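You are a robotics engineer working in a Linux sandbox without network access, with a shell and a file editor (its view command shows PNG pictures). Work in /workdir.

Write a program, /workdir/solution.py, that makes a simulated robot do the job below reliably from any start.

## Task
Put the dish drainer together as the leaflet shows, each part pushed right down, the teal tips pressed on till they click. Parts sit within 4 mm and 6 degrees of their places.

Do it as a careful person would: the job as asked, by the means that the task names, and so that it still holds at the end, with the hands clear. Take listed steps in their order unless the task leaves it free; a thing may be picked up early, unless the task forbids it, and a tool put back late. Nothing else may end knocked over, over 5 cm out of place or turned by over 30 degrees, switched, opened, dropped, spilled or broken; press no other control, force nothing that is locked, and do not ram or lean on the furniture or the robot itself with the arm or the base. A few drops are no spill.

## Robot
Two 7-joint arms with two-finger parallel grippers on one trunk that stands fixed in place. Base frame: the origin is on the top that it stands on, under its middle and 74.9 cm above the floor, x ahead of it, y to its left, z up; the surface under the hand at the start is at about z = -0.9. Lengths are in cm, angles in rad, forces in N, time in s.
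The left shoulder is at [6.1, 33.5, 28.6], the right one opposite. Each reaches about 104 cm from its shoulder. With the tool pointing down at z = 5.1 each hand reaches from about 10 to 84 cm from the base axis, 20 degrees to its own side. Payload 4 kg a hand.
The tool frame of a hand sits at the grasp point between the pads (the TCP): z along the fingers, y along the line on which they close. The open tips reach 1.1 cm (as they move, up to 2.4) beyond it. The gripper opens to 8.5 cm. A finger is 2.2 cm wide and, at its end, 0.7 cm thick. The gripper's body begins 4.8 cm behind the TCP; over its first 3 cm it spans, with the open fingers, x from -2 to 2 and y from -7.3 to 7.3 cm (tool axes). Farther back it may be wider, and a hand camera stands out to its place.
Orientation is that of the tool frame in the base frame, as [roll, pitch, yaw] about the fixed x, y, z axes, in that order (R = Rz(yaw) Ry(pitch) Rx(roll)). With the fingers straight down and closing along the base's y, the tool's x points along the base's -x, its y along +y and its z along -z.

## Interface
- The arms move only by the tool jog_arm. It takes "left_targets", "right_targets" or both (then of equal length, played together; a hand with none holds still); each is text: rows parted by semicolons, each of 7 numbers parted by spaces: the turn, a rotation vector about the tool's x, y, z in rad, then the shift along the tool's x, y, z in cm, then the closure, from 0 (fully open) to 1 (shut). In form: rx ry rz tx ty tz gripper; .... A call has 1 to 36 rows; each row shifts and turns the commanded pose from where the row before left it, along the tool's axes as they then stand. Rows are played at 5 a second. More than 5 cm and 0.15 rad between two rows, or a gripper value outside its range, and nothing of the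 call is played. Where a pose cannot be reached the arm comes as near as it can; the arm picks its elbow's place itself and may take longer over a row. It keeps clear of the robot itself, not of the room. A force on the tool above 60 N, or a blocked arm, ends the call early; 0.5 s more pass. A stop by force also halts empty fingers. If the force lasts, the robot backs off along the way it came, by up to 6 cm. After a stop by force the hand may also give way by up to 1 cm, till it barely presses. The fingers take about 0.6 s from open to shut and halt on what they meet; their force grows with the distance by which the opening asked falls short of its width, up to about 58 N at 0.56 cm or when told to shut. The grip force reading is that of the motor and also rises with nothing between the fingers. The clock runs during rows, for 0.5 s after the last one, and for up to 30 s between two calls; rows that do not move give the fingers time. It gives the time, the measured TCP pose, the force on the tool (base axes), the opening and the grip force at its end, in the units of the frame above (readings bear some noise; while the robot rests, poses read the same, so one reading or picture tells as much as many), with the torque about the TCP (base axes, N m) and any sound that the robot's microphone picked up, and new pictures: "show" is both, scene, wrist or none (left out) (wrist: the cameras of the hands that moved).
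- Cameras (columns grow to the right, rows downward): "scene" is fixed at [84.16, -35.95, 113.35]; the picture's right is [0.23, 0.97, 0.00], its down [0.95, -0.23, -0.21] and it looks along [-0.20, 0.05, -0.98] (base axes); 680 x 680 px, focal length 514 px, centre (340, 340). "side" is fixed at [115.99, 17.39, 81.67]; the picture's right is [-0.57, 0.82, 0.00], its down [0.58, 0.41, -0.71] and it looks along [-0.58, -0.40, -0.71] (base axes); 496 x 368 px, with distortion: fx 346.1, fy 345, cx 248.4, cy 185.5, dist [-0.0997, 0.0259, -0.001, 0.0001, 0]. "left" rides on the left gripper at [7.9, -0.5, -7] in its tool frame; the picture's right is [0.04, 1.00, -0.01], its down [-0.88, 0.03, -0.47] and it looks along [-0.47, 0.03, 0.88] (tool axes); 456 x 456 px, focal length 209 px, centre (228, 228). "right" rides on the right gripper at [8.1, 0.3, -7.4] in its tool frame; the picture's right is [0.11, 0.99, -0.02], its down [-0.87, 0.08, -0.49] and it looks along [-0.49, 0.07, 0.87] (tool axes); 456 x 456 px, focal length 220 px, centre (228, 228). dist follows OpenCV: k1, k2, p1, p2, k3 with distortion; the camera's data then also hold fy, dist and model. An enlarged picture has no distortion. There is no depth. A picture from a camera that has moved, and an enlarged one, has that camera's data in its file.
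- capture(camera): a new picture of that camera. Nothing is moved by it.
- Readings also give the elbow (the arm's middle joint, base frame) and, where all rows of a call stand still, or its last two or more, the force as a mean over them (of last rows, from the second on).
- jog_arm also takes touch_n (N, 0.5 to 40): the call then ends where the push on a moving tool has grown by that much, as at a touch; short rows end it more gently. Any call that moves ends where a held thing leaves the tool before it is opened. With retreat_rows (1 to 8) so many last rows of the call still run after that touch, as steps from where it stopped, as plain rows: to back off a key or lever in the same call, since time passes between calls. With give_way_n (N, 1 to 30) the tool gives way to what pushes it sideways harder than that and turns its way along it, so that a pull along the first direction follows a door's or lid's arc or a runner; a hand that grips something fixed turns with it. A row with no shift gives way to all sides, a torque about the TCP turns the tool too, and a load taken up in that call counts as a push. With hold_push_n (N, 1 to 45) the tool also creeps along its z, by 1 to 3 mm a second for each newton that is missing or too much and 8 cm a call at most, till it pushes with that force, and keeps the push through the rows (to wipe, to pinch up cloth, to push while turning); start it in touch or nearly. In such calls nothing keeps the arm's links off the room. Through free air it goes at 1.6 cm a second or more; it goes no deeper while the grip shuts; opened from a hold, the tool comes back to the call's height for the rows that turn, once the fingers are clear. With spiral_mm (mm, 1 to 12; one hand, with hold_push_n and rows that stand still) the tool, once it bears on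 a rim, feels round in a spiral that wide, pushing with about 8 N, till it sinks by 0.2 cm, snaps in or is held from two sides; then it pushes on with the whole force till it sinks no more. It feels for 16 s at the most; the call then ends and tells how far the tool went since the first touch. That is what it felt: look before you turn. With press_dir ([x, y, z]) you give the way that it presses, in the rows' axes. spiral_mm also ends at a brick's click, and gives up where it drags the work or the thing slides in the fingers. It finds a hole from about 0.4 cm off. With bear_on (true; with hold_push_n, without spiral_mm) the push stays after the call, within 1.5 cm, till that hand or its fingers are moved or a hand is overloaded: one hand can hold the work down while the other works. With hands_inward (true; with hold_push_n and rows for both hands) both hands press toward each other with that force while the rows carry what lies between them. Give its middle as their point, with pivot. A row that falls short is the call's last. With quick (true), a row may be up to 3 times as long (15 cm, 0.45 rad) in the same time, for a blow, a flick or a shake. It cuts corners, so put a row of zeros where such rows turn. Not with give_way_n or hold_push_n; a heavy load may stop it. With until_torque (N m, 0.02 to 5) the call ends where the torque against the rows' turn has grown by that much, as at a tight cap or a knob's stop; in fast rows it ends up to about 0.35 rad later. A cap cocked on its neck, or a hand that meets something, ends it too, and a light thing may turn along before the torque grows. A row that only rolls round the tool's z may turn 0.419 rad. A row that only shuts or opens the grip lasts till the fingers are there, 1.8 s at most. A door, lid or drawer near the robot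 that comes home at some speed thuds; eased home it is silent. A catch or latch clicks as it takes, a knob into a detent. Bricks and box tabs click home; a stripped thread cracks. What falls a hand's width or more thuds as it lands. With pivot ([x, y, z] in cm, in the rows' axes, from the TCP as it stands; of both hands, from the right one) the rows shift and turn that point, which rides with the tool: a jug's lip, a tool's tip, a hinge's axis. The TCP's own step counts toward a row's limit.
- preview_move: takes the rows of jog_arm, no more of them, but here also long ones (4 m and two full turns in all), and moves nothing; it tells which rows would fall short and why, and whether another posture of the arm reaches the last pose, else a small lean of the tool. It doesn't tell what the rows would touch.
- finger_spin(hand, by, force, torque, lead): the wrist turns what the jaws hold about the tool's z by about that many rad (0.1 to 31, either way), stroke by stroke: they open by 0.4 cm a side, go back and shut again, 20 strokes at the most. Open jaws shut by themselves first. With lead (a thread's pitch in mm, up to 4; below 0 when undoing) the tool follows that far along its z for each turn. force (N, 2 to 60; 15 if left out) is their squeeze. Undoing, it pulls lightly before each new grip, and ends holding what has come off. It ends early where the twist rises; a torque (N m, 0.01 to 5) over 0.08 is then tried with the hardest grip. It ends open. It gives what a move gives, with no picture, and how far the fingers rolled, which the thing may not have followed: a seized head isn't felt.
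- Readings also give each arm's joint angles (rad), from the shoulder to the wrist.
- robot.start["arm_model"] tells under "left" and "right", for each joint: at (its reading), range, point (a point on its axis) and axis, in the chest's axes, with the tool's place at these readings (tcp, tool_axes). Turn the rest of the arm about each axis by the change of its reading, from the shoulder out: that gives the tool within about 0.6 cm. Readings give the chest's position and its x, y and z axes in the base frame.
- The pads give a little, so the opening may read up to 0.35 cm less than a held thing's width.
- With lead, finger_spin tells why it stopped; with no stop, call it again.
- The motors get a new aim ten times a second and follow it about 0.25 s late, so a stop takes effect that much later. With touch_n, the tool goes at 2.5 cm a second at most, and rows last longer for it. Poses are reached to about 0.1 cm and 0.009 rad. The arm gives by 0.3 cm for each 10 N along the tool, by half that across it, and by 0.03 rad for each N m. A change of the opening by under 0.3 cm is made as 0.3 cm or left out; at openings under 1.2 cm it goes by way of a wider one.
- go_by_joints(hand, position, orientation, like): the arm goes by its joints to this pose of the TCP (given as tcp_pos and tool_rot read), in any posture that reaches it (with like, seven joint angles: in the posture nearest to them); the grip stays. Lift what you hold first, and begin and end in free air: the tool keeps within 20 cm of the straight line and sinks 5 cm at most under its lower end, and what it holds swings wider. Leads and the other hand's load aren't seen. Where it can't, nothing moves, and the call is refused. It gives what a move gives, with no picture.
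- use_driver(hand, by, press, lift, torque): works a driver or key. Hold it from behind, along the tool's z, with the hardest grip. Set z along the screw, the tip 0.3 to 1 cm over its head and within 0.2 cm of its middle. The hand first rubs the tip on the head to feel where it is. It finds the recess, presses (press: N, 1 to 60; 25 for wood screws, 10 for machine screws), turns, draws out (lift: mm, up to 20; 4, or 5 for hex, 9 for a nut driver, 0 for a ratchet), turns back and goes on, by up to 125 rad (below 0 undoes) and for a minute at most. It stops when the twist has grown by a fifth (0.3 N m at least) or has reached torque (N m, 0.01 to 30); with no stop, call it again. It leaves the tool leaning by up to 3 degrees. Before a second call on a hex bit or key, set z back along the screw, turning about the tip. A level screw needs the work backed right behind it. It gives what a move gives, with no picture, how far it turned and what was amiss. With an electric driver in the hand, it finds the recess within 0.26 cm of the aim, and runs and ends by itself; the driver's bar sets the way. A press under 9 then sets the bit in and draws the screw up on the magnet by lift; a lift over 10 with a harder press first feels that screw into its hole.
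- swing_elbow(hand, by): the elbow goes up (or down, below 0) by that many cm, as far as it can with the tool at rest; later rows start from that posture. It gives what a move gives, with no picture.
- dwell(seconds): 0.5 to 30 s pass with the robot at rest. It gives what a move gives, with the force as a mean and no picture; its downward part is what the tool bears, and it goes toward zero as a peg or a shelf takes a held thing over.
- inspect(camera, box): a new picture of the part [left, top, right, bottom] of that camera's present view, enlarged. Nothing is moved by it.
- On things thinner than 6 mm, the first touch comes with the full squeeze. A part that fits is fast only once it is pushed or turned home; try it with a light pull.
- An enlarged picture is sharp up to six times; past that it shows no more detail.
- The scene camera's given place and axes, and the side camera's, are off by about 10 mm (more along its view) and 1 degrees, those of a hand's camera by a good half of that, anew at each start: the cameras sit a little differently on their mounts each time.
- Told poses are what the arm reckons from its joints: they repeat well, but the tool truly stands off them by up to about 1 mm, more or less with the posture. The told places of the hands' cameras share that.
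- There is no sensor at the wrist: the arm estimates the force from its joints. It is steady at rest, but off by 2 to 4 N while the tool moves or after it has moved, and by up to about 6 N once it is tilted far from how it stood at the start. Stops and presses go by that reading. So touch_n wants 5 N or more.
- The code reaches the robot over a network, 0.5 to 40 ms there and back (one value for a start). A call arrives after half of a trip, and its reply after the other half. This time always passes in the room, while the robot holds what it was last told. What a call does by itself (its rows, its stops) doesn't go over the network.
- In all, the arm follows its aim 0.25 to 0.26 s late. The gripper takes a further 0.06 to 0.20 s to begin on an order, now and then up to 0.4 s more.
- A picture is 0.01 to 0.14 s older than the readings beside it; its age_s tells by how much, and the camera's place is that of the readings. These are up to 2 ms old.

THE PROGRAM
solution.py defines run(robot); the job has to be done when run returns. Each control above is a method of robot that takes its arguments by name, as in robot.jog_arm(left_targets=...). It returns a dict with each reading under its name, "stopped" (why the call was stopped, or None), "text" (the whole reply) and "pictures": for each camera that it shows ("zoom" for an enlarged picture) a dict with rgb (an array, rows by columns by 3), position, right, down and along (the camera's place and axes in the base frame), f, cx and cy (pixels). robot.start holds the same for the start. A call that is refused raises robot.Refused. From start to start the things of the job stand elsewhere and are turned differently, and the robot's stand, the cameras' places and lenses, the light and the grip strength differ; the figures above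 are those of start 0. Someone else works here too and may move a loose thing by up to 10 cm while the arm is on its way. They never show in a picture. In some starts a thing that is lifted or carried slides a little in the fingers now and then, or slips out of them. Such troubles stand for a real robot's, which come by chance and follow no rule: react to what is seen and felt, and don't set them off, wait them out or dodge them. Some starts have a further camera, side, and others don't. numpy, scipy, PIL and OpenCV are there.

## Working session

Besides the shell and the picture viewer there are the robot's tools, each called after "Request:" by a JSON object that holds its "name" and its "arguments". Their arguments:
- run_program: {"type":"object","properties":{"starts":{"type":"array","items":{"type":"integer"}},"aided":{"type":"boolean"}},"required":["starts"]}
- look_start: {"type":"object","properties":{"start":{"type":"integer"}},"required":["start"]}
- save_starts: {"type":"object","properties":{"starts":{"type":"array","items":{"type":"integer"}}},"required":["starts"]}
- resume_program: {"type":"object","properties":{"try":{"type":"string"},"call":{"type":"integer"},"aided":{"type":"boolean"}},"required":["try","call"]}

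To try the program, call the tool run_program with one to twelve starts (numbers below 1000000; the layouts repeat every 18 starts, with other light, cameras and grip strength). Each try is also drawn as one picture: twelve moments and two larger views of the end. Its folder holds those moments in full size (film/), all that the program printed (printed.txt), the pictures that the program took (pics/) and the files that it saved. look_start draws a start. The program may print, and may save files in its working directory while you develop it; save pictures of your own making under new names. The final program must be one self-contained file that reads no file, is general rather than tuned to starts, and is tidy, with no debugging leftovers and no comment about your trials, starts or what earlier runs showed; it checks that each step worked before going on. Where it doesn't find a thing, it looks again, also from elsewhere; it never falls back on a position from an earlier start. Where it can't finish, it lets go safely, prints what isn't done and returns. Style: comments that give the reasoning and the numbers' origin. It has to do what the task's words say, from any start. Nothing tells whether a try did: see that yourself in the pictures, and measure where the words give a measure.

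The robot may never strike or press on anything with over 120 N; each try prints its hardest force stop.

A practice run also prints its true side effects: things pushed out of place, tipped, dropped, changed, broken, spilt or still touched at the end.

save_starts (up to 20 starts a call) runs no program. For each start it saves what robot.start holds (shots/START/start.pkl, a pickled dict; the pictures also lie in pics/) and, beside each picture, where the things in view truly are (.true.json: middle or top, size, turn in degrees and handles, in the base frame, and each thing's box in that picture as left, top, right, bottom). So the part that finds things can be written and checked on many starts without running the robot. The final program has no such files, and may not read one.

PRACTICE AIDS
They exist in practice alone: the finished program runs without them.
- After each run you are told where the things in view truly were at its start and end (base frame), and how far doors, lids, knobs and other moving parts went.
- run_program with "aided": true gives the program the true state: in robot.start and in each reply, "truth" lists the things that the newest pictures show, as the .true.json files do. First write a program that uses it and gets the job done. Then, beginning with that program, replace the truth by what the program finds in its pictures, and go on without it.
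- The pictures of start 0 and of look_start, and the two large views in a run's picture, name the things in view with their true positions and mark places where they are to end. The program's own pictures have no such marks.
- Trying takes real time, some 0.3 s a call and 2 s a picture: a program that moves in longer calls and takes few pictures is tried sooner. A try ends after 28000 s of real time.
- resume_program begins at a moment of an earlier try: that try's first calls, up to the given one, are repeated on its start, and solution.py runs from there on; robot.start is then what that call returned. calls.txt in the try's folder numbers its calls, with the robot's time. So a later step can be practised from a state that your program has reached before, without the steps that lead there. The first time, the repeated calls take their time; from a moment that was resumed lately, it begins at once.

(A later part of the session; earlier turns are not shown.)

```bash
cd /workdir/dev; ls ../runs/042_start68; N=9 python3 sum.py '042*' | cut -c1-200 | head -60; K=hoop F=1 python3 strokes.py 042_start68 | cut -c1-200
```

```text
calls.txt
dev.txt
film
film.png
log.pkl
pics
printed.txt
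solution.py
042_start59 plans 16 pre (0.76, '7') sight (0.81, '6') F {'0': 21, '1': 21, '2': 21, '3': 21, '4': 21, '5': 21, '6': 26, '8': 44, '9': 31, '10': 30, '11': 30, '13': 22, '15': 21} check>=0.72 lat<=0.15
     558.7 #448 === TAMP 8 peg right (8)
     812.4 #663 === TAMP 13 tip right (13)
     906.4 #731 === TAMP 14 tip right (14)
     994.4 #795 === TAMP 15 tip left (15)
     996.6 #798 BASE refound 0.71 [0.07 0.02 0.07] -0.00 (15)
042_start60 plans 16 pre (0.91, '12') sight (0.84, '6') F {'0': 21, '1': 21, '4': 21, '6': 25, '7': 22, '8': 31, '9': 26, '10': 21, '11': 27, '12': 27, '13': 26, '14': 31, '15': 28} check>=0.55 lat<=0
     466.3 #355 SLID ((0.76), 292) 95.6 96.49 (6)
     767.3 #617 BASE refound 0.70 [-0.01 -0.00 0.06] -0.00 (13)
     851.6 #690 === TAMP 14 tip right (14)
042_start61 plans 17 pre (0.04, '6') sight (0.79, '6') F {'0': 21, '1': 26, '2': 21, '3': 27, '4': 21, '5': 26, '6': 21, '8': 21, '9': 21, '10': 21, '11': 21} check>=0.70 lat<=0.17 z -0.16..0.06 tilt<
     435.1 #341 TROUBLE the holder is no longer where it was (6)
     455.2 #367 gone? holder 0.42 1659 [55.23 11.47 -0.10] (6)
     491.9 #387 SLID ((0.78), 310) 107.5 114.5 (6)
     534.6 #423 SLID ((0.96), 189) 100.95 112.5 (7)
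042_start63 plans 16 pre (0.69, '7') sight (0.82, '7') F {'0': 21, '1': 21, '2': 21, '3': 21, '5': 21, '6': 21, '7': 31, '8': 21, '9': 21, '10': 21, '11': 21, '12': 22, '13': 22, '14': 22, '15': 24} c
     442.8 #354 SLID ((0.89), 299) 136.45 136.5 (6)
042_start64 plans 17 pre (0.9, '7') sight (0.83, '7') F {'0': 21, '1': 27, '2': 21, '4': 21, '5': 21, '6': 24, '7': 44, '8': 21, '9': 27, '10': 21, '11': 21, '12': 22, '13': 29, '14': 31, '15': 22} ch
     454.4 #359 SLID ((0.98), 290) 158.5 161.99 (6)
     460.5 #362 SLID ((0.80), 315) 115.25 128.0 (6)
     497.8 #391 > jog_arm {} stopped in row 5 (left hand): the held thing left the tool; the commanded pose is now the {} (7)
     497.8 #391 TROUBLE the left arm stopped in row 5 (left hand): the held thing left the tool; the commanded pose is now t(7)
     498.7 #392 DROPPED at [67.62 32.81 22.62] (7)
     567.7 #448 RETRY (7)
     591.5 #473 === TAMP 7 divider left (7)
     596.7 #478 === STRAIGHTEN 0.03 (7)
     677.5 #537 SLID ((0.86), 130) 56.50 57.5 (8)
042_start65 plans 16 pre (0.81, '10') sight (0.81, '6') F {'0': 21, '1': 21, '2': 21, '3': 21, '4': 22, '5': 21, '6': 26, '7': 21, '8': 21, '10': 21, '11': 21, '12': 28, '13': 31, '14': 31, '15': 27} 
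042_start66 plans 16 pre (0.56, '15') sight (0.85, '6') F {'0': 21, '1': 21, '2': 21, '3': 25, '4': 26, '5': 21, '6': 21, '7': 31, '9': 21, '10': 21, '11': 21, '12': 28, '13': 35, '14': 30, '15': 32} 
     850.0 #675 === TAMP 13 tip right (13)
     996.7 #794 === TAMP 15 tip right (15)
042_start67 plans 16 pre (0.55, '7') sight (0.85, '8') F {'0': 25, '3': 21, '4': 21, '5': 21, '6': 26, '7': 27, '8': 44, '9': 31, '10': 31, '11': 44, '12': 22, '14': 22} check>=0.64 lat<=0.29 z -0.09.
     462.0 #361 SLID ((0.86), 351) 149.05 160.5 (6)
     595.0 #462 === TAMP 8 peg right (8)
     772.7 #606 === TAMP 11 peg right (11)
    1022.2 #790 BASE refound 0.71 [ 0.03 -0.08 -0.00] -0.00 (15)
042_start68 plans 19 pre (0.58, '5') sight (0.81, '6') F {'0': 21, '1': 21, '2': 21, '3': 21, '4': 21, '5': 21, '6': 21, '7': 21, '8': 21, '10': 21, '11': 21} check>=0.70 lat<=0.18 z -0.09..0.18 tilt<
     157.9 #122 FOUND peg 0.75 154 [55.84 -8.52 -0.60] up [-0. 1. 0.00] (-)
     420.0 #303 > jog_arm {} stopped in row 9 (right hand): the held thing left the tool; the commanded pose is now the {'he(4)
     420.0 #303 TROUBLE the right arm stopped in row 9 (right hand): the held thing left the tool; the commanded pose is now(4)
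     420.9 #304 DROPPED at [53.49 -8.73 22.14] (4)
     440.9 #330 FOUND tall hoop 0.97 1106 [ 52.92 -13.20 1.02] up [-0.00 -0.98 0.15] (4)
     519.6 #367 RELAY 0 (4)
     560.4 #375 TROUBLE a peg near the tall hoop has been moved (5)
     575.4 #400 RELAY 0 (5)
     797.8 #544 SLID ((0.98), 179) 98.45 105.0 (7)
042_start69 plans 16 pre (0.9, '14') sight (0.85, '6') F {'0': 26, '1': 26, '2': 26, '3': 25, '4': 21, '5': 21, '6': 26, '7': 21, '8': 21, '9': 21, '10': 21, '11': 21} check>=0.60 lat<=0.16 z -0.06..0
     459.4 #361 SLID ((0.84), 321) 128.55 140.5 (6)
     837.4 #670 === TAMP 14 tip right (14)
     856.4 #677 BASE refound 0.69 [-0.08 -0.05 0.02] -0.00 (14)
68 0 r.00 2:84 7/7:84 14/9:60 17/13:0 21/21:-3 e0/-1:0 <3 3 0>
68 1 r.15 -0:3 7/7:1 14/13:-2 21/21:-3 e0/-0:-3 <0 1 0>
68 2 r.30 0:92 7/7:89 14/13:80 21/15:2 e0/-1:1 <6 0 1>
68 3 r.00 -2:48 7/6:32 14/13:-2 21/20:-4 e0/-2:-2 <0 2 1>
68 4 r.00 0:2 7/7:2 14/14:1 21/21:0 e0/0:1 <-2 3 0>
68 5 r.79 6:1 7/7:5 14/15:-7 21/21:-8 e0/-1:15 <18 3 1>
```

```bash
cd /workdir/dev; grep -E "PLAN|TAMP|TROUBLE|DROPPED|missing|gone|FOUND|confirm|SEARCH|RELAY|REMOVAL" ../runs/042_start68/dev.txt | cut -c1-150 | head -90
```

```text
 106.5 #71   confirm hoop tray 0.7 518 [ 64.257 -23.621  -0.497] up [-0.  0.  1.]
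 128.7 #96 SEARCH [64.257, -23.621] 50 20
 128.7 #96   confirm hoop tray 0.68 4947 [ 64.249 -23.633  -0.496] up [0. 0. 1.]
 128.7 #96   confirm tall hoop 0.93 899 [ 69.628 -20.615  -0.023] up [-0. -0.  1.]
 128.7 #96   confirm tall hoop 0.89 1050 [ 61.649 -16.321  -0.024] up [0. 0. 1.]
 128.7 #96   confirm tall hoop 0.94 887 [ 57.298 -27.641  -0.016] up [0. 0. 1.]
 128.7 #96   confirm low hoop 0.99 610 [ 60.015 -23.132  -0.017] up [-0.  0.  1.]
 128.7 #96   confirm low hoop 0.96 657 [ 68.779 -30.72   -0.024] up [ 0. -0.  1.]
 128.7 #96   confirm low hoop 0.97 616 [ 67.81  -25.334  -0.024] up [-0. -0.  1.]
 157.9 #122 SEARCH [55.14, 6.401] 70 20
 157.9 #122   FOUND peg 0.75 154 [55.845 -8.527 -0.604] up [-0.     1.     0.006]
 202.9 #147 SEARCH [53.872, 25.156] 90 20
 202.9 #147   confirm peg tray 0.67 4221 [54.433 37.771 -0.503] up [-0.  0.  1.]
 202.9 #147   confirm holder 0.94 1560 [50.187 39.44  -0.053] up [0. 0. 1.]
 202.9 #147   confirm peg 0.88 274 [64.166 36.547 -0.038] up [0. 0. 1.]
 202.9 #147   confirm peg 0.83 337 [52.078 29.91  -0.036] up [ 0. -0.  1.]
 202.9 #147   confirm peg 0.85 320 [61.86  33.608 -0.035] up [-0.  0.  1.]
 202.9 #147   confirm tip 0.99 184 [49.701 31.996 -0.041] up [-0.  0.  1.]
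 202.9 #147   confirm tip 0.95 275 [60.018 42.011 -0.045] up [-0.  0.  1.]
 202.9 #147   confirm tip 0.95 248 [55.087 34.669 -0.042] up [-0.  0.  1.]
 202.9 #147   confirm tip 0.98 256 [59.02  36.382 -0.044] up [-0.  0.  1.]
 202.9 #147   confirm divider 0.91 201 [56.762 45.971 -0.035] up [ 0.   -0.01  1.  ]
 202.9 #147 === PLAN 0 low hoop right cost 0.1 at [ 68.779 -30.72   -0.024] lean 0.00 0.00 open 2.4 [0.    0.    0.747]
 280.9 #185 === PLAN 1 low hoop right cost 1.3 at [ 60.015 -23.132  -0.017] lean 0.15 0.15 open 2.4 [0.    0.    1.447]
 324.2 #222 === PLAN 2 low hoop right cost 4.3 at [ 67.81  -25.334  -0.024] lean 0.30 0.30 open 1.8 [0.    0.    1.447]
 366.4 #257 === PLAN 3 tall hoop right cost 0.0 at [ 61.649 -16.321  -0.024] lean 0.00 0.00 open 2.4 [0.    0.    0.747]
 404.1 #292 === PLAN 4 tall hoop right cost 0.1 at [ 57.298 -27.641  -0.016] lean 0.00 0.00 open 2.4 [0.    0.    0.747]
 420.0 #303 TROUBLE the right arm stopped in row 9 (right hand): the held thing left the tool; the commanded pose is now the measured one
 420.9 #304   DROPPED at [53.49 -8.73 22.14]
 440.9 #330 SEARCH [53.476, -8.752] 163 20
 440.9 #330   FOUND tall hoop 0.97 1106 [ 52.925 -13.202   1.022] up [-0.009 -0.988  0.155]
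 440.9 #330   missing {}
 440.9 #330 === PLAN 4 tall hoop right cost 0.2 at [ 69.623 -20.603  -0.026] lean 0.00 0.00 open 2.4 [0.    0.    0.747]
 519.6 #367   RELAY 0
 531.8 #370 === PLAN 5 tall hoop right cost 6.1 at [ 52.925 -13.202   1.022] lean 0.16 0.00 open 2.4 [0.    0.    2.265]
 560.4 #375 TROUBLE a peg near the tall hoop has been moved
 575.4 #400 SEARCH [54.572, -8.585] 198 20
 575.4 #400   missing {}
 575.4 #400   RELAY 0
 588.1 #402 === PLAN 5 tall hoop right cost 6.4 at [ 53.121 -13.315   1.012] lean 0.16 0.00 open 2.4 [0.972 0.    2.318]
 661.6 #448 SEARCH [37.657, -38.323] 221 20
 661.6 #448   missing {}
 661.6 #448 === PLAN 5 tall hoop right cost 5.6 at [ 37.664 -38.31    0.048] lean 0.79 0.79 open 2.4 [0.972 0.    2.318]
 718.8 #488 === PLAN 6 holder left cost 0.1 at [50.187 39.44  -0.053] lean 0.00 0.00 open 6.9 [0.    0.    0.552]
 780.7 #528 === PLAN 7 divider left cost 0.3 at [56.762 45.971 -0.035] lean 0.01 0.00 open 2.0 [0.    0.    1.037]
 822.1 #563 === PLAN 8 peg left cost 0.3 at [52.078 29.91  -0.036] lean 0.00 0.00 open 2.7 [0.   0.   1.15]
 869.2 #599 === PLAN 9 peg left cost 0.1 at [64.166 36.547 -0.038] lean 0.00 0.00 open 2.7 [0.   0.   1.15]
 912.8 #637 === PLAN 10 peg left cost 0.0 at [61.86  33.608 -0.035] lean 0.00 0.00 open 2.7 [0.   0.   1.15]
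 953.1 #673   RELAY 0
 962.4 #676   RELAY 1
 978.5 #679   REMOVAL peg
 978.5 #679 TROUBLE no peg was found that can be taken
1014.3 #705 SEARCH [55.921, -8.743] 320 20
1014.3 #705   gone? peg 0.46 329 [55.921 -8.743 -0.006]
1048.1 #731 SEARCH [55.025, 6.143] 340 20
1080.4 #757 SEARCH [64.264, -23.622] 360 20
1106.0 #782 SEARCH [80.0, -8.743] 380 20
1131.5 #808 SEARCH [68.921, 13.774] 400 20
1131.5 #808   confirm peg 0.88 300 [55.518 29.241 -0.043] up [-0.  0.  1.]
1131.5 #808   missing {}
1131.5 #808 === PLAN 11 peg left cost 0.0 at [55.518 29.241 -0.043] lean 0.00 0.00 open 2.7 [0.   0.   1.15]
1179.7 #845 === PLAN 12 tip left cost 0.5 at [49.701 31.996 -0.041] lean 0.00 0.00 open 3.2 [0.    0.    1.845]
1218.7 #881 === PLAN 13 tip left cost 0.3 at [55.087 34.669 -0.042] lean 0.00 0.00 open 3.2 [0.    0.    1.845]
1258.0 #917 === PLAN 14 tip left cost 0.3 at [60.018 42.011 -0.045] lean 0.00 0.00 open 3.2 [0.    0.    1.845]
1295.6 #952 === PLAN 15 tip left cost 0.3 at [59.02  36.382 -0.044] lean 0.00 0.00 open 3.2 [0.    0.    1.845]
```

```bash
cd /workdir && ls src dev | head -80 && wc -l src/* && cat src/i_job*
```

```text
dev:
a.py
build.sh
calls.py
common.py
crop.py
crop2.py
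dims.py
dims2.py
drift.py
drift2.py
ed.py
ev.sh
found.py
hooks.py
lat.py
lat2.py
leafH.pkl
lint.py
mont.py
off.py
resume.py
see.py
see2.py
show.sh
strokes.py
sum.py
t1.py
t10.py
t11.py
t12.py
t13.py
t14.py
t15.py
t16.py
t17.py
t18.py
t19.py
t2.py
t20.py
t3.py
t4.py
t5.py
t6.py
t7.py
t8.py
t9.py
t_ik.py
tips.py
tips2.py
touch.py
tr.py
x1.py
x2.py
x3.py
x4.py
x5.py
x6.py
xlib.py

src:
0_about.py
a_geometry.py
b_models.py
c_views.py
d_scene.py
e_search.py
f_robot.py
g_survey.py
h_plan.py
i_job.py
    16 src/0_about.py
   209 src/a_geometry.py
   175 src/b_models.py
   139 src/c_views.py
   222 src/d_scene.py
   170 src/e_search.py
   366 src/f_robot.py
   353 src/g_survey.py
   276 src/h_plan.py
   522 src/i_job.py
  2448 total


# --------------------------------------------------------------------------
# The job.
# --------------------------------------------------------------------------

# Push fits take up to 36 N, but the pads slip from 18 to 30 N on, so the hardest pushes go onto a part's top.
LIGHT_PUSH, FIRM = 12, 20   # N; enough to start a tip on its peg, and the least that other parts get
GRIPPED, TAMPED = 31, 44    # N; the most through the pads, and the most from above
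CLICKED = 0.15              # a tip has clicked by the time it is this near home, unless the pads have slipped
HOVER = 0.7                 # the gap at which a held part is lined up with its place
ATTEMPTS = 12               # for each place; a fallen part may take three


class Job:
    """The assembly, from the first look to the last."""

    def __init__(self, robot):
        self.scene = Scene()
        self.rig = Rig(robot, self.scene)
        self.survey, self.planner = Survey(self.rig), Planner(self.rig)
        self.places = self.scene.places
        self.worker = None      # the arm that is at work while the other watches
        self.held = None        # the plan by which a part is being held
        self.doubt = None       # a spot where things are not as they were believed to be
        self.hold = GRIPPED     # the push that the pads are trusted with

    # ---- The course of the job

    def assemble(self):
        """Fill the places in their order, until a last look finds every part at home."""
        self.survey.begin()
        self.steady_divider()
        for _ in range(3):
            for place in self.places:
                self.fill(place)
            self.look_over()
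            if all(place.part for place in self.places):
                return

    def steady_divider(self):
        """Put the divider into its stand if it leans on the outside of it, where a jolt of the tray would topple it."""
        for part, tray in zip(self.scene.loose("divider"), self.scene.all("peg tray")):
            if tilt_of(part.frame) > 0.07 and not has_fallen(part.frame):      # the slot allows 0.06 rad
                stand = Place("divider", (*STAND, TRAY_FLOOR), 0, 1.85, tray=tray)
                with contextlib.suppress(Trouble):
                    self.fill(stand, attempts=3)
                    stand.part.place = None

    def fill(self, place, attempts=ATTEMPTS):
        """Keep at a place, through mishaps, until its part is at home."""
        for _ in range(attempts):
            if place.part:
                return
            try:
                self.attempt(place)
            except Trouble as trouble:
                print(f"Trying anew, as {trouble}.")
                D("TROUBLE", trouble)
                if isinstance(trouble, OutOfReach):
                    self.worker = None      # so that both arms set out from their home postures
        if not place.part:
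            raise Trouble(f"a {place.kind} could not be fitted")

    def attempt(self, place):
        """Do the next thing that brings a part nearer to its place."""
        scene, retry = self.scene, self.held
        self.recover()
        loose = scene.loose(place.kind)
        started = [part for part in loose if place.holds(scene, part.frame, askew=0.7)]
        if started and not self.held and self.wants_tamping(started[0], place):
            place.tamped = True
            # A tip that has not clicked stands 2.5 to 4 mm high.
            return self.check(started[0], place, 0.35 if self.tamp(started[0], place) else 0.17)
        if not self.held:
            # What has fallen onto the base goes first, before the others fence it in.
            strays = [part for part in loose if scene.floor(scene.centre(part)[None])[0] > scene.table + 1]
            self.take(self.choose(place, started or strays or loose), place)
        if self.held.detour or self.held.part.kind != place.kind:
            return self.put_aside() if self.held is retry else self.set_down(self.held.goal @ self.held.put)
        part, place.tried, place.tamped = self.held.part, True, False
        try:
            home = self.insert(place)
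        except Trouble:
            if self.held is retry and self.holding():   # it failed twice in this grasp
                self.planner.shunned.append(retry.goal @ retry.put)
                self.put_aside()
            raise
        self.let_go()
        return self.check(part, place, 0.2 if home else -1)

    def wants_tamping(self, part, place):
        """Whether a part that stands high in its place is to be pressed down, rather than taken off again.

        A fit grips from its very mouth, and pulling at the part would lift what it stands in.
        Only the holder and the tips are broad enough to be resting loosely on a rim instead.
        """
        on_rim = (part.kind in ("holder", "tip")
                  and place.height(self.scene, part.frame) > place.depth * self.scene.scale - 0.2)
        return place.holds(self.scene, part.frame) and not (on_rim and place.tamped)

    def holding(self):
        """Whether the fingers still have something between them; the thinnest wall is 0.28 cm."""
        return self.held is not None and self.held.arm.opening > 0.15

    def recover(self):
        """Lift the hands clear after a mishap, and find out anew where things are."""
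        if self.held:
            self.held.arm.grip(0)   # a stop halts the fingers, even if nothing is left between them
        if self.held and not self.holding():
            D("  DROPPED at", self.held.arm.tool[:3, 3])
            self.doubt = (self.rig.frame_of(self.held.part) @ self.scene.middle(self.held.part.kind))[:3, 3]
            self.scene.things.remove(self.held.part)
            self.held = None
        for arm in self.rig.arms.values():
            try:
                self.lift(arm)
            except OutOfReach:
                self.survey.park(arm)
        if self.doubt is not None:
            spot, self.doubt, self.worker = self.doubt, None, None
            self.survey.recount(spot)
            D("  missing", {kind: self.survey.missing(kind) for kind in KIT if self.survey.missing(kind)})

    def look_over(self):
        """Look at the whole drainer from several sides, and reopen any place whose part is not at home."""
        scene, self.worker = self.scene, None
        arm = self.rig.nearest(scene.base.frame[:3, 3])[0]
        points = self.points(scene.base, *(place.part for place in self.places))
        views = self.survey.views_from(arm, SEARCH_STATIONS, points, 0.06)
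        self.survey.follow_base(views)
        for place in self.places[::-1]:
            part = place.part
            # A tip hides its peg's top, and so tells for both.
            covered = part.kind == "peg" and any(other.on is place and other.part for other in self.places)
            if not covered and self.seating(part, place, views) > 0.35:
                print(f"A {part.kind} is not at home.")
                D("  FINAL", part.kind)
                part.place = place.part = None
                self.doubt = part.frame[:3, 3]

    def finish(self):
        """Put down what is held, take the hands away, and tell what is left to do."""
        steps = [self.put_aside] * self.holding()
        for arm in self.rig.arms.values():
            steps += [functools.partial(self.lift, arm)] * bool(self.scene.things)
            steps += [functools.partial(self.survey.park, arm)]
        for step in steps:
            try:
                step()
            except Trouble as trouble:
                print(f"While clearing up, {trouble}.")
        left = collections.Counter(place.kind for place in self.places if not place.part)
        print("Not fitted: " + ", ".join(f"{count} x {kind}" for kind, count in left.items()) if left
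              else "The dish drainer is put together.")

    # ---- Getting about

    def points(self, *things):
        return np.concatenate([self.scene.shape(thing, self.rig.frame_of(thing)).corners() for thing in things])

    def load(self, arm):
        return self.held.part if self.held and self.held.arm is arm else None

    def lift(self, arm):
        """Go straight up till hand and load are clear, slowly at first to leave a socket."""
        rise = (self.planner.lifted(arm.aim, self.load(arm)) - arm.aim)[2, 3]
        if rise > 0.5:
            arm.move(raised(arm.aim, min(rise, 2.5)), pace=0.8)
        if rise > 2.5:
            arm.move(arm.within_reach(raised(arm.aim, rise - 2.5)), pace=2.5)

    def carry(self, arm, tool):
        """Take the load, just clear of everything, to above a tool pose."""
        self.lift(arm)
        height = arm.aim[2, 3]      # it turns with the hand upright, which keeps the joints off their ends
        path = arm.path([upright(arm.aim, height), upright(tool, height), raised(tool, height - tool[2, 3])], pace=3)
        arm.move(*(arm.within_reach(self.planner.lifted(step, self.load(arm))) for step in path), pace=3.5, rest=1)

    def engage(self, plan, place):
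        """Make a plan's arm the worker, and send the other to where it is out of the way and can watch."""
        watcher = self.rig.other(plan.arm)
        if plan.arm is not self.worker:
            self.survey.park(watcher)
            self.survey.park(plan.arm)
            self.worker = plan.arm
        if plan.detour:
            self.survey.park(watcher)
        else:
            self.post_watcher(plan, place, self.planner.lifted(self.rig.frame_of(plan.part) @ plan.pick))

    def post_watcher(self, plan, place, *by_way_of):
        """Have the other arm look at a place, clear of the worker's way there."""
        watcher = self.rig.other(plan.arm)
        home, up = place.frame(self.scene), pose((place.depth * self.scene.scale + HOVER) * UP)
        tool = self.home_tool(place) if self.held else home @ plan.put
        lookout = self.planner.lookout(watcher, plan.part, up @ home, [*by_way_of, up @ tool])
        if length((lookout - watcher.aim)[:3, 3]) > 1:
            D("  lookout", len(by_way_of), lookout[:3, 3])
            watcher.travel(lookout, OVER_LEAFLET, opening=WIDE)

    def reach_for(self, arm, tool):
        """Bring the wide open hand to above a pose; from afar, over the leaflet."""
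        arm.asked_opening = WIDE
        if arm.aim[2, 3] > OVER_LEAFLET - 3:
            arm.travel(arm.within_reach(self.planner.lifted(tool)), OVER_LEAFLET)
        else:
            self.carry(arm, tool)

    # ---- Taking a part

    def plans(self, goal, parts):
        """Ways to get on with one of the parts, ever less welcome; None for each that is not possible."""
        scene, direct = self.scene, self.planner.plan(parts, goal)
        if direct and direct.cost < AWKWARD:
            yield direct
        self.worker, spot = None, functools.cache(self.survey.free_spot)
        for rank, part in itertools.product((0, 1), parts):
            D("  RELAY", rank)
            relay = self.planner.relay(part, goal, spot(self.rig.nearest(scene.centre(part))[rank]))
            if relay:   # it is of no use if taking the part is the awkward bit
                yield direct if direct and direct.cost < relay.cost + 3 else relay
        yield direct
        in_the_way = [other for part in parts for other in scene.loose() if other not in parts
                      and scene.shape(part).distance(scene.balls([other], 1)[:, :3]).min() < 2.5]
        for part in parts + in_the_way:
            D("  REMOVAL", part.kind)
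            for remove in [self.planner.removal] + [self.planner.rough_removal] * (part.kind == "tip"):
                yield remove(part, spot(self.rig.nearest(scene.centre(part))[0]))

    def choose(self, place, parts):
        """Plan to take one of the parts to its place or, failing that, something to a free spot first."""
        for part in parts:      # one that was measured a millimetre too low would leave the fingers no room
            part.frame = raised(part.frame, np.clip(-self.scene.above_floor(part), 0, 0.3 * has_fallen(part.frame)))
        plan = next(filter(None, self.plans(place.frame(self.scene), parts)), None)
        if not plan:
            self.doubt = (parts[0] if parts else self.scene.base).frame[:3, 3]
            raise Trouble(f"no {place.kind} was found that can be taken")
        D("=== PLAN", (self.places + [place]).index(place), plan.part.kind, plan.arm.side, "cost %.1f" % plan.cost, "at", plan.part.frame[:3, 3], "lean %.2f %.2f" % tuple(np.arccos(np.clip([-(plan.part.frame @ plan.pick)[2, 2], -(plan.goal @ plan.put)[2, 2]], -1, 1))), "open %.1f" % plan.opening, plan.grasp.contact)
        return plan._replace(detour=not place.holds(self.scene, plan.goal))

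    def take(self, plan, place):
        """Look at a part from above and again from close by, since it may be moved meanwhile, and grip it."""
        scene, arm, part = self.scene, plan.arm, plan.part
        self.engage(plan, place)
        self.doubt = scene.centre(part)
        self.planner.shunned.append(part.frame @ plan.pick)     # until it has worked
        self.reach_for(arm, before(part.frame @ plan.pick))
        views = self.rig.look(arm.side, self.points(part), 2)
        self.verify(part, views, views)
        if not self.survey.fresh:
            self.verify_neighbours(part, arm)
        near = before(part.frame @ plan.pick)
        arm.move(arm.within_reach(self.planner.lifted(near)), opening=plan.opening, rest=2)
        if arm.lower(near) < 0.4:
            latest = self.rig.look(arm.side, self.points(part), 2)
            self.verify(part, latest + views, latest)
        tool, self.survey.fresh = part.frame @ plan.pick, False
        if (length((arm.tool - near)[:3, 3]) > 0.5 or arm.lower(before(tool, 0)) > 0.4
                or arm.lower(tool, -tool[:3, 2]) > 0.3):
            raise Trouble(f"the hand met something on its way down to the {part.kind}")
        if has_fallen(part.frame):      # every tenth of a millimetre counts here, so feel for the floor
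            arm.lower(raised(tool, -0.35), pace=0.15)
        else:
            arm.settle(tool)
        arm.grip(0)
        D("gripped", arm.opening, "of %.2f" % plan.grasp.width, arm.reading("force"), (inverse(tool) @ arm.tool)[:3, 3])
        if abs(arm.opening - plan.grasp.width) > plan.grasp.slack:
            arm.grip(plan.opening)
            arm.move(before(tool, 0), pace=1)
            raise Trouble(f"the fingers missed the {part.kind}")
        # The fingers draw the part onto their middle; along the pads it stays where it was.
        part.frame = pose((inverse(arm.tool) @ tool)[:3, 3] * [1, 0, 1]) @ inverse(plan.pick)
        part.hand, self.held, self.doubt = arm.side, plan, None
        self.planner.shunned.pop()

    def verify(self, part, views, latest):
        """Refine a loose part's pose; one view tells little along its line of sight, so it may only move a little."""
        last = part.frame
        self.scene.fit({part: settling(part, 0.03, 0.003, 0.002, 0.01)}, views, [0.4] + FROM_NEAR)
        share, count = self.scene.match(part, latest)
        D("pre-grasp", round(share, 2), count, (part.frame - last)[:3, 3], turn_of(part.frame @ inverse(last)))
        # A glint can take half of the edges from one view, so it only overrules a search if it shows next to none.
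        gone = count >= 15 and share < (0.3 if self.survey.fresh else FOUND)
        if gone and self.survey.fresh:
            self.scene.things.remove(part)
        if gone or length(((part.frame - last) @ self.scene.middle(part.kind))[:3, 3]) > 0.7:
            raise Trouble(f"the {part.kind} is no longer where it was")

    def verify_neighbours(self, part, arm):
        """See that the parts among which the hand is to go down still stand where the plan took them to be."""
        scene = self.scene
        around = [other for other in scene.loose()
                  if other is not part and length((other.frame - part.frame)[:2, 3]) < 14]
        views = self.rig.look(arm.side, self.points(*around), 2) if around else []
        for other in around:
            last = other.frame
            share, count = scene.fit({other: settling(other, 0.03)}, views, [0.4] + FROM_NEAR[:2])[other]
            other.frame = last
            if count >= 40 and share < 0.4:
                raise Trouble(f"a {other.kind} near the {part.kind} has been moved")

    # ---- Fitting a held part

    def insert(self, place):
        """Put the held part into its place and push. Returns whether that seemed to take it home."""
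        scene, plan = self.scene, self.held
        arm, height, is_tip = plan.arm, place.depth * scene.scale + HOVER, place.kind == "tip"
        if arm is not self.worker:
            self.engage(plan, place)
        for _ in range(3):      # the base may be moved while the arm is on its way
            home = place.frame(scene)
            self.carry(arm, home @ plan.put)
            self.post_watcher(plan, place)
            self.watch_base()
            if length((place.frame(scene) - home)[:3, 3]) < 1:
                break
        self.sight(place)
        for aside in [(0, 0), (0, 0), (0.15, 0), (-0.15, 0), (0, 0.12), (0, -0.12)]:
            for _ in range(3):
                arm.move(raised(self.home_tool(place), height), pace=1.5, rest=1)
                self.sight(place)
                if length((self.home_tool(place) - arm.tool)[:2, 3]) < 0.25:
                    break
            home = pose((*aside, 0)) @ self.home_tool(place)
            arm.move(raised(home, height))
            clicks = self.rig.clicks
            short = self.press(arm, home, place, gripped=True)
            fast = not is_tip or self.rig.clicks > clicks
            # A tip that has slipped in the pads and sprung back up is off its peg's middle, and would topple.
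            sprung = not fast and short < min(CLICKED, (arm.tool - home)[2, 3] - 0.3)
            # A tip rests on its peg until it clicks; the other parts have to be well past their mouths.
            if short < height - HOVER + (0.2 if is_tip else -0.5) and not sprung:
                return fast
            D("  RETRY")
            arm.move(raised(home, height), pace=0.5)
        raise Trouble(f"the {place.kind} does not go in")

    def both_views(self, points, finest=None):
        """Pictures from both hands. The worker's comes first, so that fits go by its reckoning."""
        return [view for arm in (self.worker, self.rig.other(self.worker))
                for view in self.rig.look(arm.side, points, 3, finest)]

    def watch_base(self):
        """Follow the base with both cameras; if it is not at its place, over their whole fields."""
        if not (self.survey.follow_base(self.both_views(self.points(self.scene.base)))
                or self.survey.follow_base(self.both_views(None, finest=0.13))):
            self.doubt = self.scene.base.frame[:3, 3]
            raise Trouble("the base is no longer where it was")

    def home_tool(self, place):
        """The tool pose that has the held part at home."""
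        part = self.held.part
        return place.frame(self.scene, self.rig.frame_of(part)) @ inverse(part.frame)

    def sight(self, place):
        """Measure the part in the hand and its place in the same two pictures, so that most errors cancel."""
        scene, part, host = self.scene, self.held.part, place.host(self.scene)
        points = np.r_[self.points(part), [raised(place.frame(scene), place.depth - 2)[:3, 3]]]
        views = self.both_views(points)
        contact, believed = pose(self.held.grasp.contact), part.frame

        def play(slide, swivel):    # between flat pads a part can only slide and swivel
            return np.array([slide, 0.03, slide, 0.02, swivel, 0.01]), inverse(part.frame) @ contact

        def fit_all(reaches, hunt=()):
            free = {host: leeway(0.2, 0.05, 0.02, 0.02), scene.base: leeway(0.3, 0.05, 1e-4, 0.01),
                    part: play(0.2, 0.06)}
            return scene.fit(free, views, reaches, sway=0.1, hunt=hunt)

        result = fit_all([0.4] + FROM_NEAR, [part])
        # It may have slid by more than a fit can follow. So it is tried all over the pads, and
        # another pose wins if it shows clearly more edges.
        fits = [(evidence(*result[part]) + 3 + 0.05 * result[part][1], part.frame)]
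        for x, z, swivel in itertools.product((-1, 0, 1), (-1.6, -0.8, 0, 0.8), (-0.17, 0.17)):
            part.frame = about(contact, pose((x, 0, z), (0, swivel, 0))) @ believed
            fits.append((evidence(*scene.fit({part: play(0.35, 0.12)}, views, [0.2], hunt=[part])[part]), part.frame))
        part.frame = max(fits, key=lambda fit: fit[0])[1]
        if part.frame is not fits[0][1]:
            D("  SLID", result[part], fits[0][0], max(fit[0] for fit in fits))
            result = fit_all(FROM_NEAR)
        D("  sight", len(views), self.worker.opening, *["%s %.2f/%d" % (t.kind, *result[t]) for t in result], (inverse(contact) @ part.frame @ inverse(believed) @ contact)[:3, 3].round(2), turn_of(part.frame @ inverse(believed)))
        if result[host][0] < FOUND * showing(host):
            self.doubt = host.frame[:3, 3]
            raise Trouble(f"the {host.kind} is not seen where it was")
        if result[part][0] < FOUND:
            part.frame = believed
            raise Trouble(f"the {part.kind} is not seen in the hand")

    def press(self, arm, home, place, gripped):
        """Come down onto the work and push ever harder, till it is home or the pads slip.

        Returns how far the tool stays above the home pose.
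        """
        clicks, is_tip, most = self.rig.clicks, place.kind == "tip", self.hold if gripped else TAMPED
        # A tip is so short that it cocks easily. It is spared the jolt of a stop by touch, and gets finer steps.
        start, step = (min((arm.aim - home)[2, 3], place.depth), 2.5) if is_tip else (-1.5, 7)
        short = arm.lower(raised(home, start), pace=0.3) + start
        slipped = CLICKED if is_tip and gripped else min(short, 0) - 0.5
        D("  touch %.2f" % short, (arm.tool - home)[:3, 3], arm.reading("force"))
        for _ in range(40):
            # While the work yields, the force asked must not run ahead of the one that is felt.
            arm.bear(min(np.clip(arm.reading("force")[2] + 1, 0, arm.push) + step, most))
            last, short = short, (arm.tool - home)[2, 3]
            D("  push %.0f" % arm.push, (arm.tool - home)[:3, 3], arm.reading("force"), arm.opening, turn_of(arm.tool @ inverse(home)))
            if is_tip:
                over = self.rig.clicks > clicks or arm.push > LIGHT_PUSH and short > place.depth + 0.2
                if gripped and short < slipped and not over:
                    self.hold = max(min(arm.reading("force")[2], arm.push) - 5, LIGHT_PUSH)
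            else:
                over = gripped and arm.push > FIRM and short < 0.3
            if over or not arm.push or short < slipped or arm.push == most and short > last - 0.1:
                break
        arm.ease()
        D("  ease %.1f" % arm.push, (arm.tool - home)[:3, 3], arm.reading("force"))
        if self.held and not self.holding():
            raise Trouble(f"the {place.kind} has left the fingers")
        return short

    def let_go(self):
        """Open the fingers a little and draw them back along themselves."""
        arm, part = self.held.arm, self.held.part
        part.frame, part.hand = self.rig.frame_of(part), None
        arm.grip(max(self.held.grasp.width, arm.opening) + LET_GO)
        self.held, self.doubt = None, part.frame[:3, 3]     # until it has been seen there
        arm.move(before(arm.aim, 0), before(arm.aim, 1.3), pace=1.1)
        arm.move(arm.within_reach(raised(self.planner.lifted(arm.aim), 2.5)), pace=3)
        arm.grip(WIDE)

    def tamp(self, part, place):
        """Press a part that is not fully home on its top with the finger tips. Returns as insert does."""
        scene = self.scene
        opening = 4.6 * scene.scale if part.kind == "holder" else 0     # one finger on each long wall
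        top = pointing_down((0, 0, HEIGHT[part.kind] * scene.scale + finger_reach(opening) + 0.3), np.pi / 2)
        plan = self.planner.plan([part], place.frame(scene), ways=[Grasp(0, top, UP, opening)])
        D("=== TAMP", (self.places + [place]).index(place), part.kind, plan and plan.arm.side)
        if not plan:
            raise Trouble(f"the top of the {part.kind} cannot be reached")
        self.engage(plan, place)
        self.reach_for(plan.arm, plan.goal @ plan.put)
        self.post_watcher(plan, place)
        self.check(part, place, -1)
        arm, clicks, home = plan.arm, self.rig.clicks, raised(place.frame(scene) @ plan.put, -0.3)
        if part.kind in ("divider", *ROUND_KINDS) and tilt_of(part.frame) * HEIGHT[part.kind] > 0.2:
            self.straighten(arm, part, place)
        if self.rig.clicks == clicks:
            arm.move(self.planner.lifted(home), opening=opening, rest=4)
            self.press(arm, home, place, gripped=False)
        arm.move(raised(self.planner.lifted(arm.aim), 2.5), pace=2)
        arm.grip(WIDE)
        return place.kind != "tip" or self.rig.clicks > clicks

    def straighten(self, arm, part, place):
        """Pinch a part that stands askew from the side toward which it leans, and push it down so held."""
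        scene, goal = self.scene, place.frame(self.scene)
        (*_, level), _, width, _ = pinches(part.kind)[0][0]
        leaning = part.frame[:2, 2] if part.kind in ROUND_KINDS else goal[:2, 1]
        outward = arm.bearing(goal[:3, 3])
        home = pointing_down(goal[:3, 3] + (level * scene.scale + finger_reach(width) - DEPTHS[part.kind][0]) * UP,
                             outward + wrap(2 * (np.arctan2(*leaning[::-1]) - outward) + np.pi) / 2)
        D("=== STRAIGHTEN", tilt_of(part.frame))
        arm.move(self.planner.lifted(home), opening=4, rest=4)
        if arm.lower(raised(home, place.height(scene, part.frame))) < 0.3:
            arm.grip(0)
            self.press(arm, home, place, gripped=True)
            arm.grip(4)
        arm.move(self.planner.lifted(home), pace=1.1)

    def seating(self, part, place, views):
        """How high a part stands in its place, 1 cm off its axis; infinitely, if it is not seen there."""
        scene = self.scene
        share = self.survey.fit_seated(part, place, views)[0]
        D("  CHECK %.2f" % share, 0, (inverse(place.frame(scene, part.frame)) @ part.frame @ scene.middle(part.kind) - scene.middle(part.kind))[:3, 3], "tilt %.3f" % tilt_of(part.frame), part.kind, "base", scene.base.frame[:3, 3])
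        # Half of the divider's edges are lost against the holder's dark inside.
        seen = share > FOUND * (0.5 if part.kind == "divider" else 1) and place.holds(scene, part.frame)
        return place.height(scene, part.frame) + tilt_of(part.frame) if seen else np.inf

    def check(self, part, place, allowed):
        """See that a part stands in its place, and count it as fitted if it is no higher than allowed."""
        scene = self.scene
        high = np.clip(place.height(scene, part.frame), 0, place.depth)
        self.watch_base()
        part.frame = raised(place.frame(scene, part.frame), high)
        high = self.seating(part, place, self.both_views(self.points(part)))
        if high == np.inf:
            self.doubt = part.frame[:3, 3]
            raise Trouble(f"the {part.kind} does not stand in its place")
        self.doubt = None
        if high < allowed:
            part.frame, part.place, place.part = place.frame(scene, part.frame), place, part

    # ---- Putting a part down

    def set_down(self, tool):
        """Lower the held part onto the table, where the tool has about this pose, and let go."""
        arm = self.held.arm
        self.carry(arm, tool)
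        short = arm.lower(raised(tool, 1))
        if short < 0.3:
            short = arm.lower(raised(tool, -1.5), pace=0.15) - 1.5
        D("  set down", short)
        arm.move(raised(arm.aim, 0.2), pace=0.2)    # takes the touch's push off
        self.let_go()

    def put_aside(self):
        """Put the held part on a free spot just as it is held, to take it afresh or to give up."""
        plan, self.worker = self.held, None
        self.lift(plan.arm)
        spot = self.survey.free_spot(plan.arm)
        turn = pointing_down(spot, plan.arm.bearing(spot)) @ plan.part.frame
        self.set_down(plan.arm.within_reach(self.planner.resting(plan.part, spot, turn) @ inverse(plan.part.frame)))


def run(robot):
    """Do the job; however it ends, leave the hands empty and clear, and tell what is not done."""
    job = Job(robot)
    try:
        job.assemble()
    except Trouble as trouble:
        print(f"Giving up, as {trouble}.")
    finally:
        job.finish()
```

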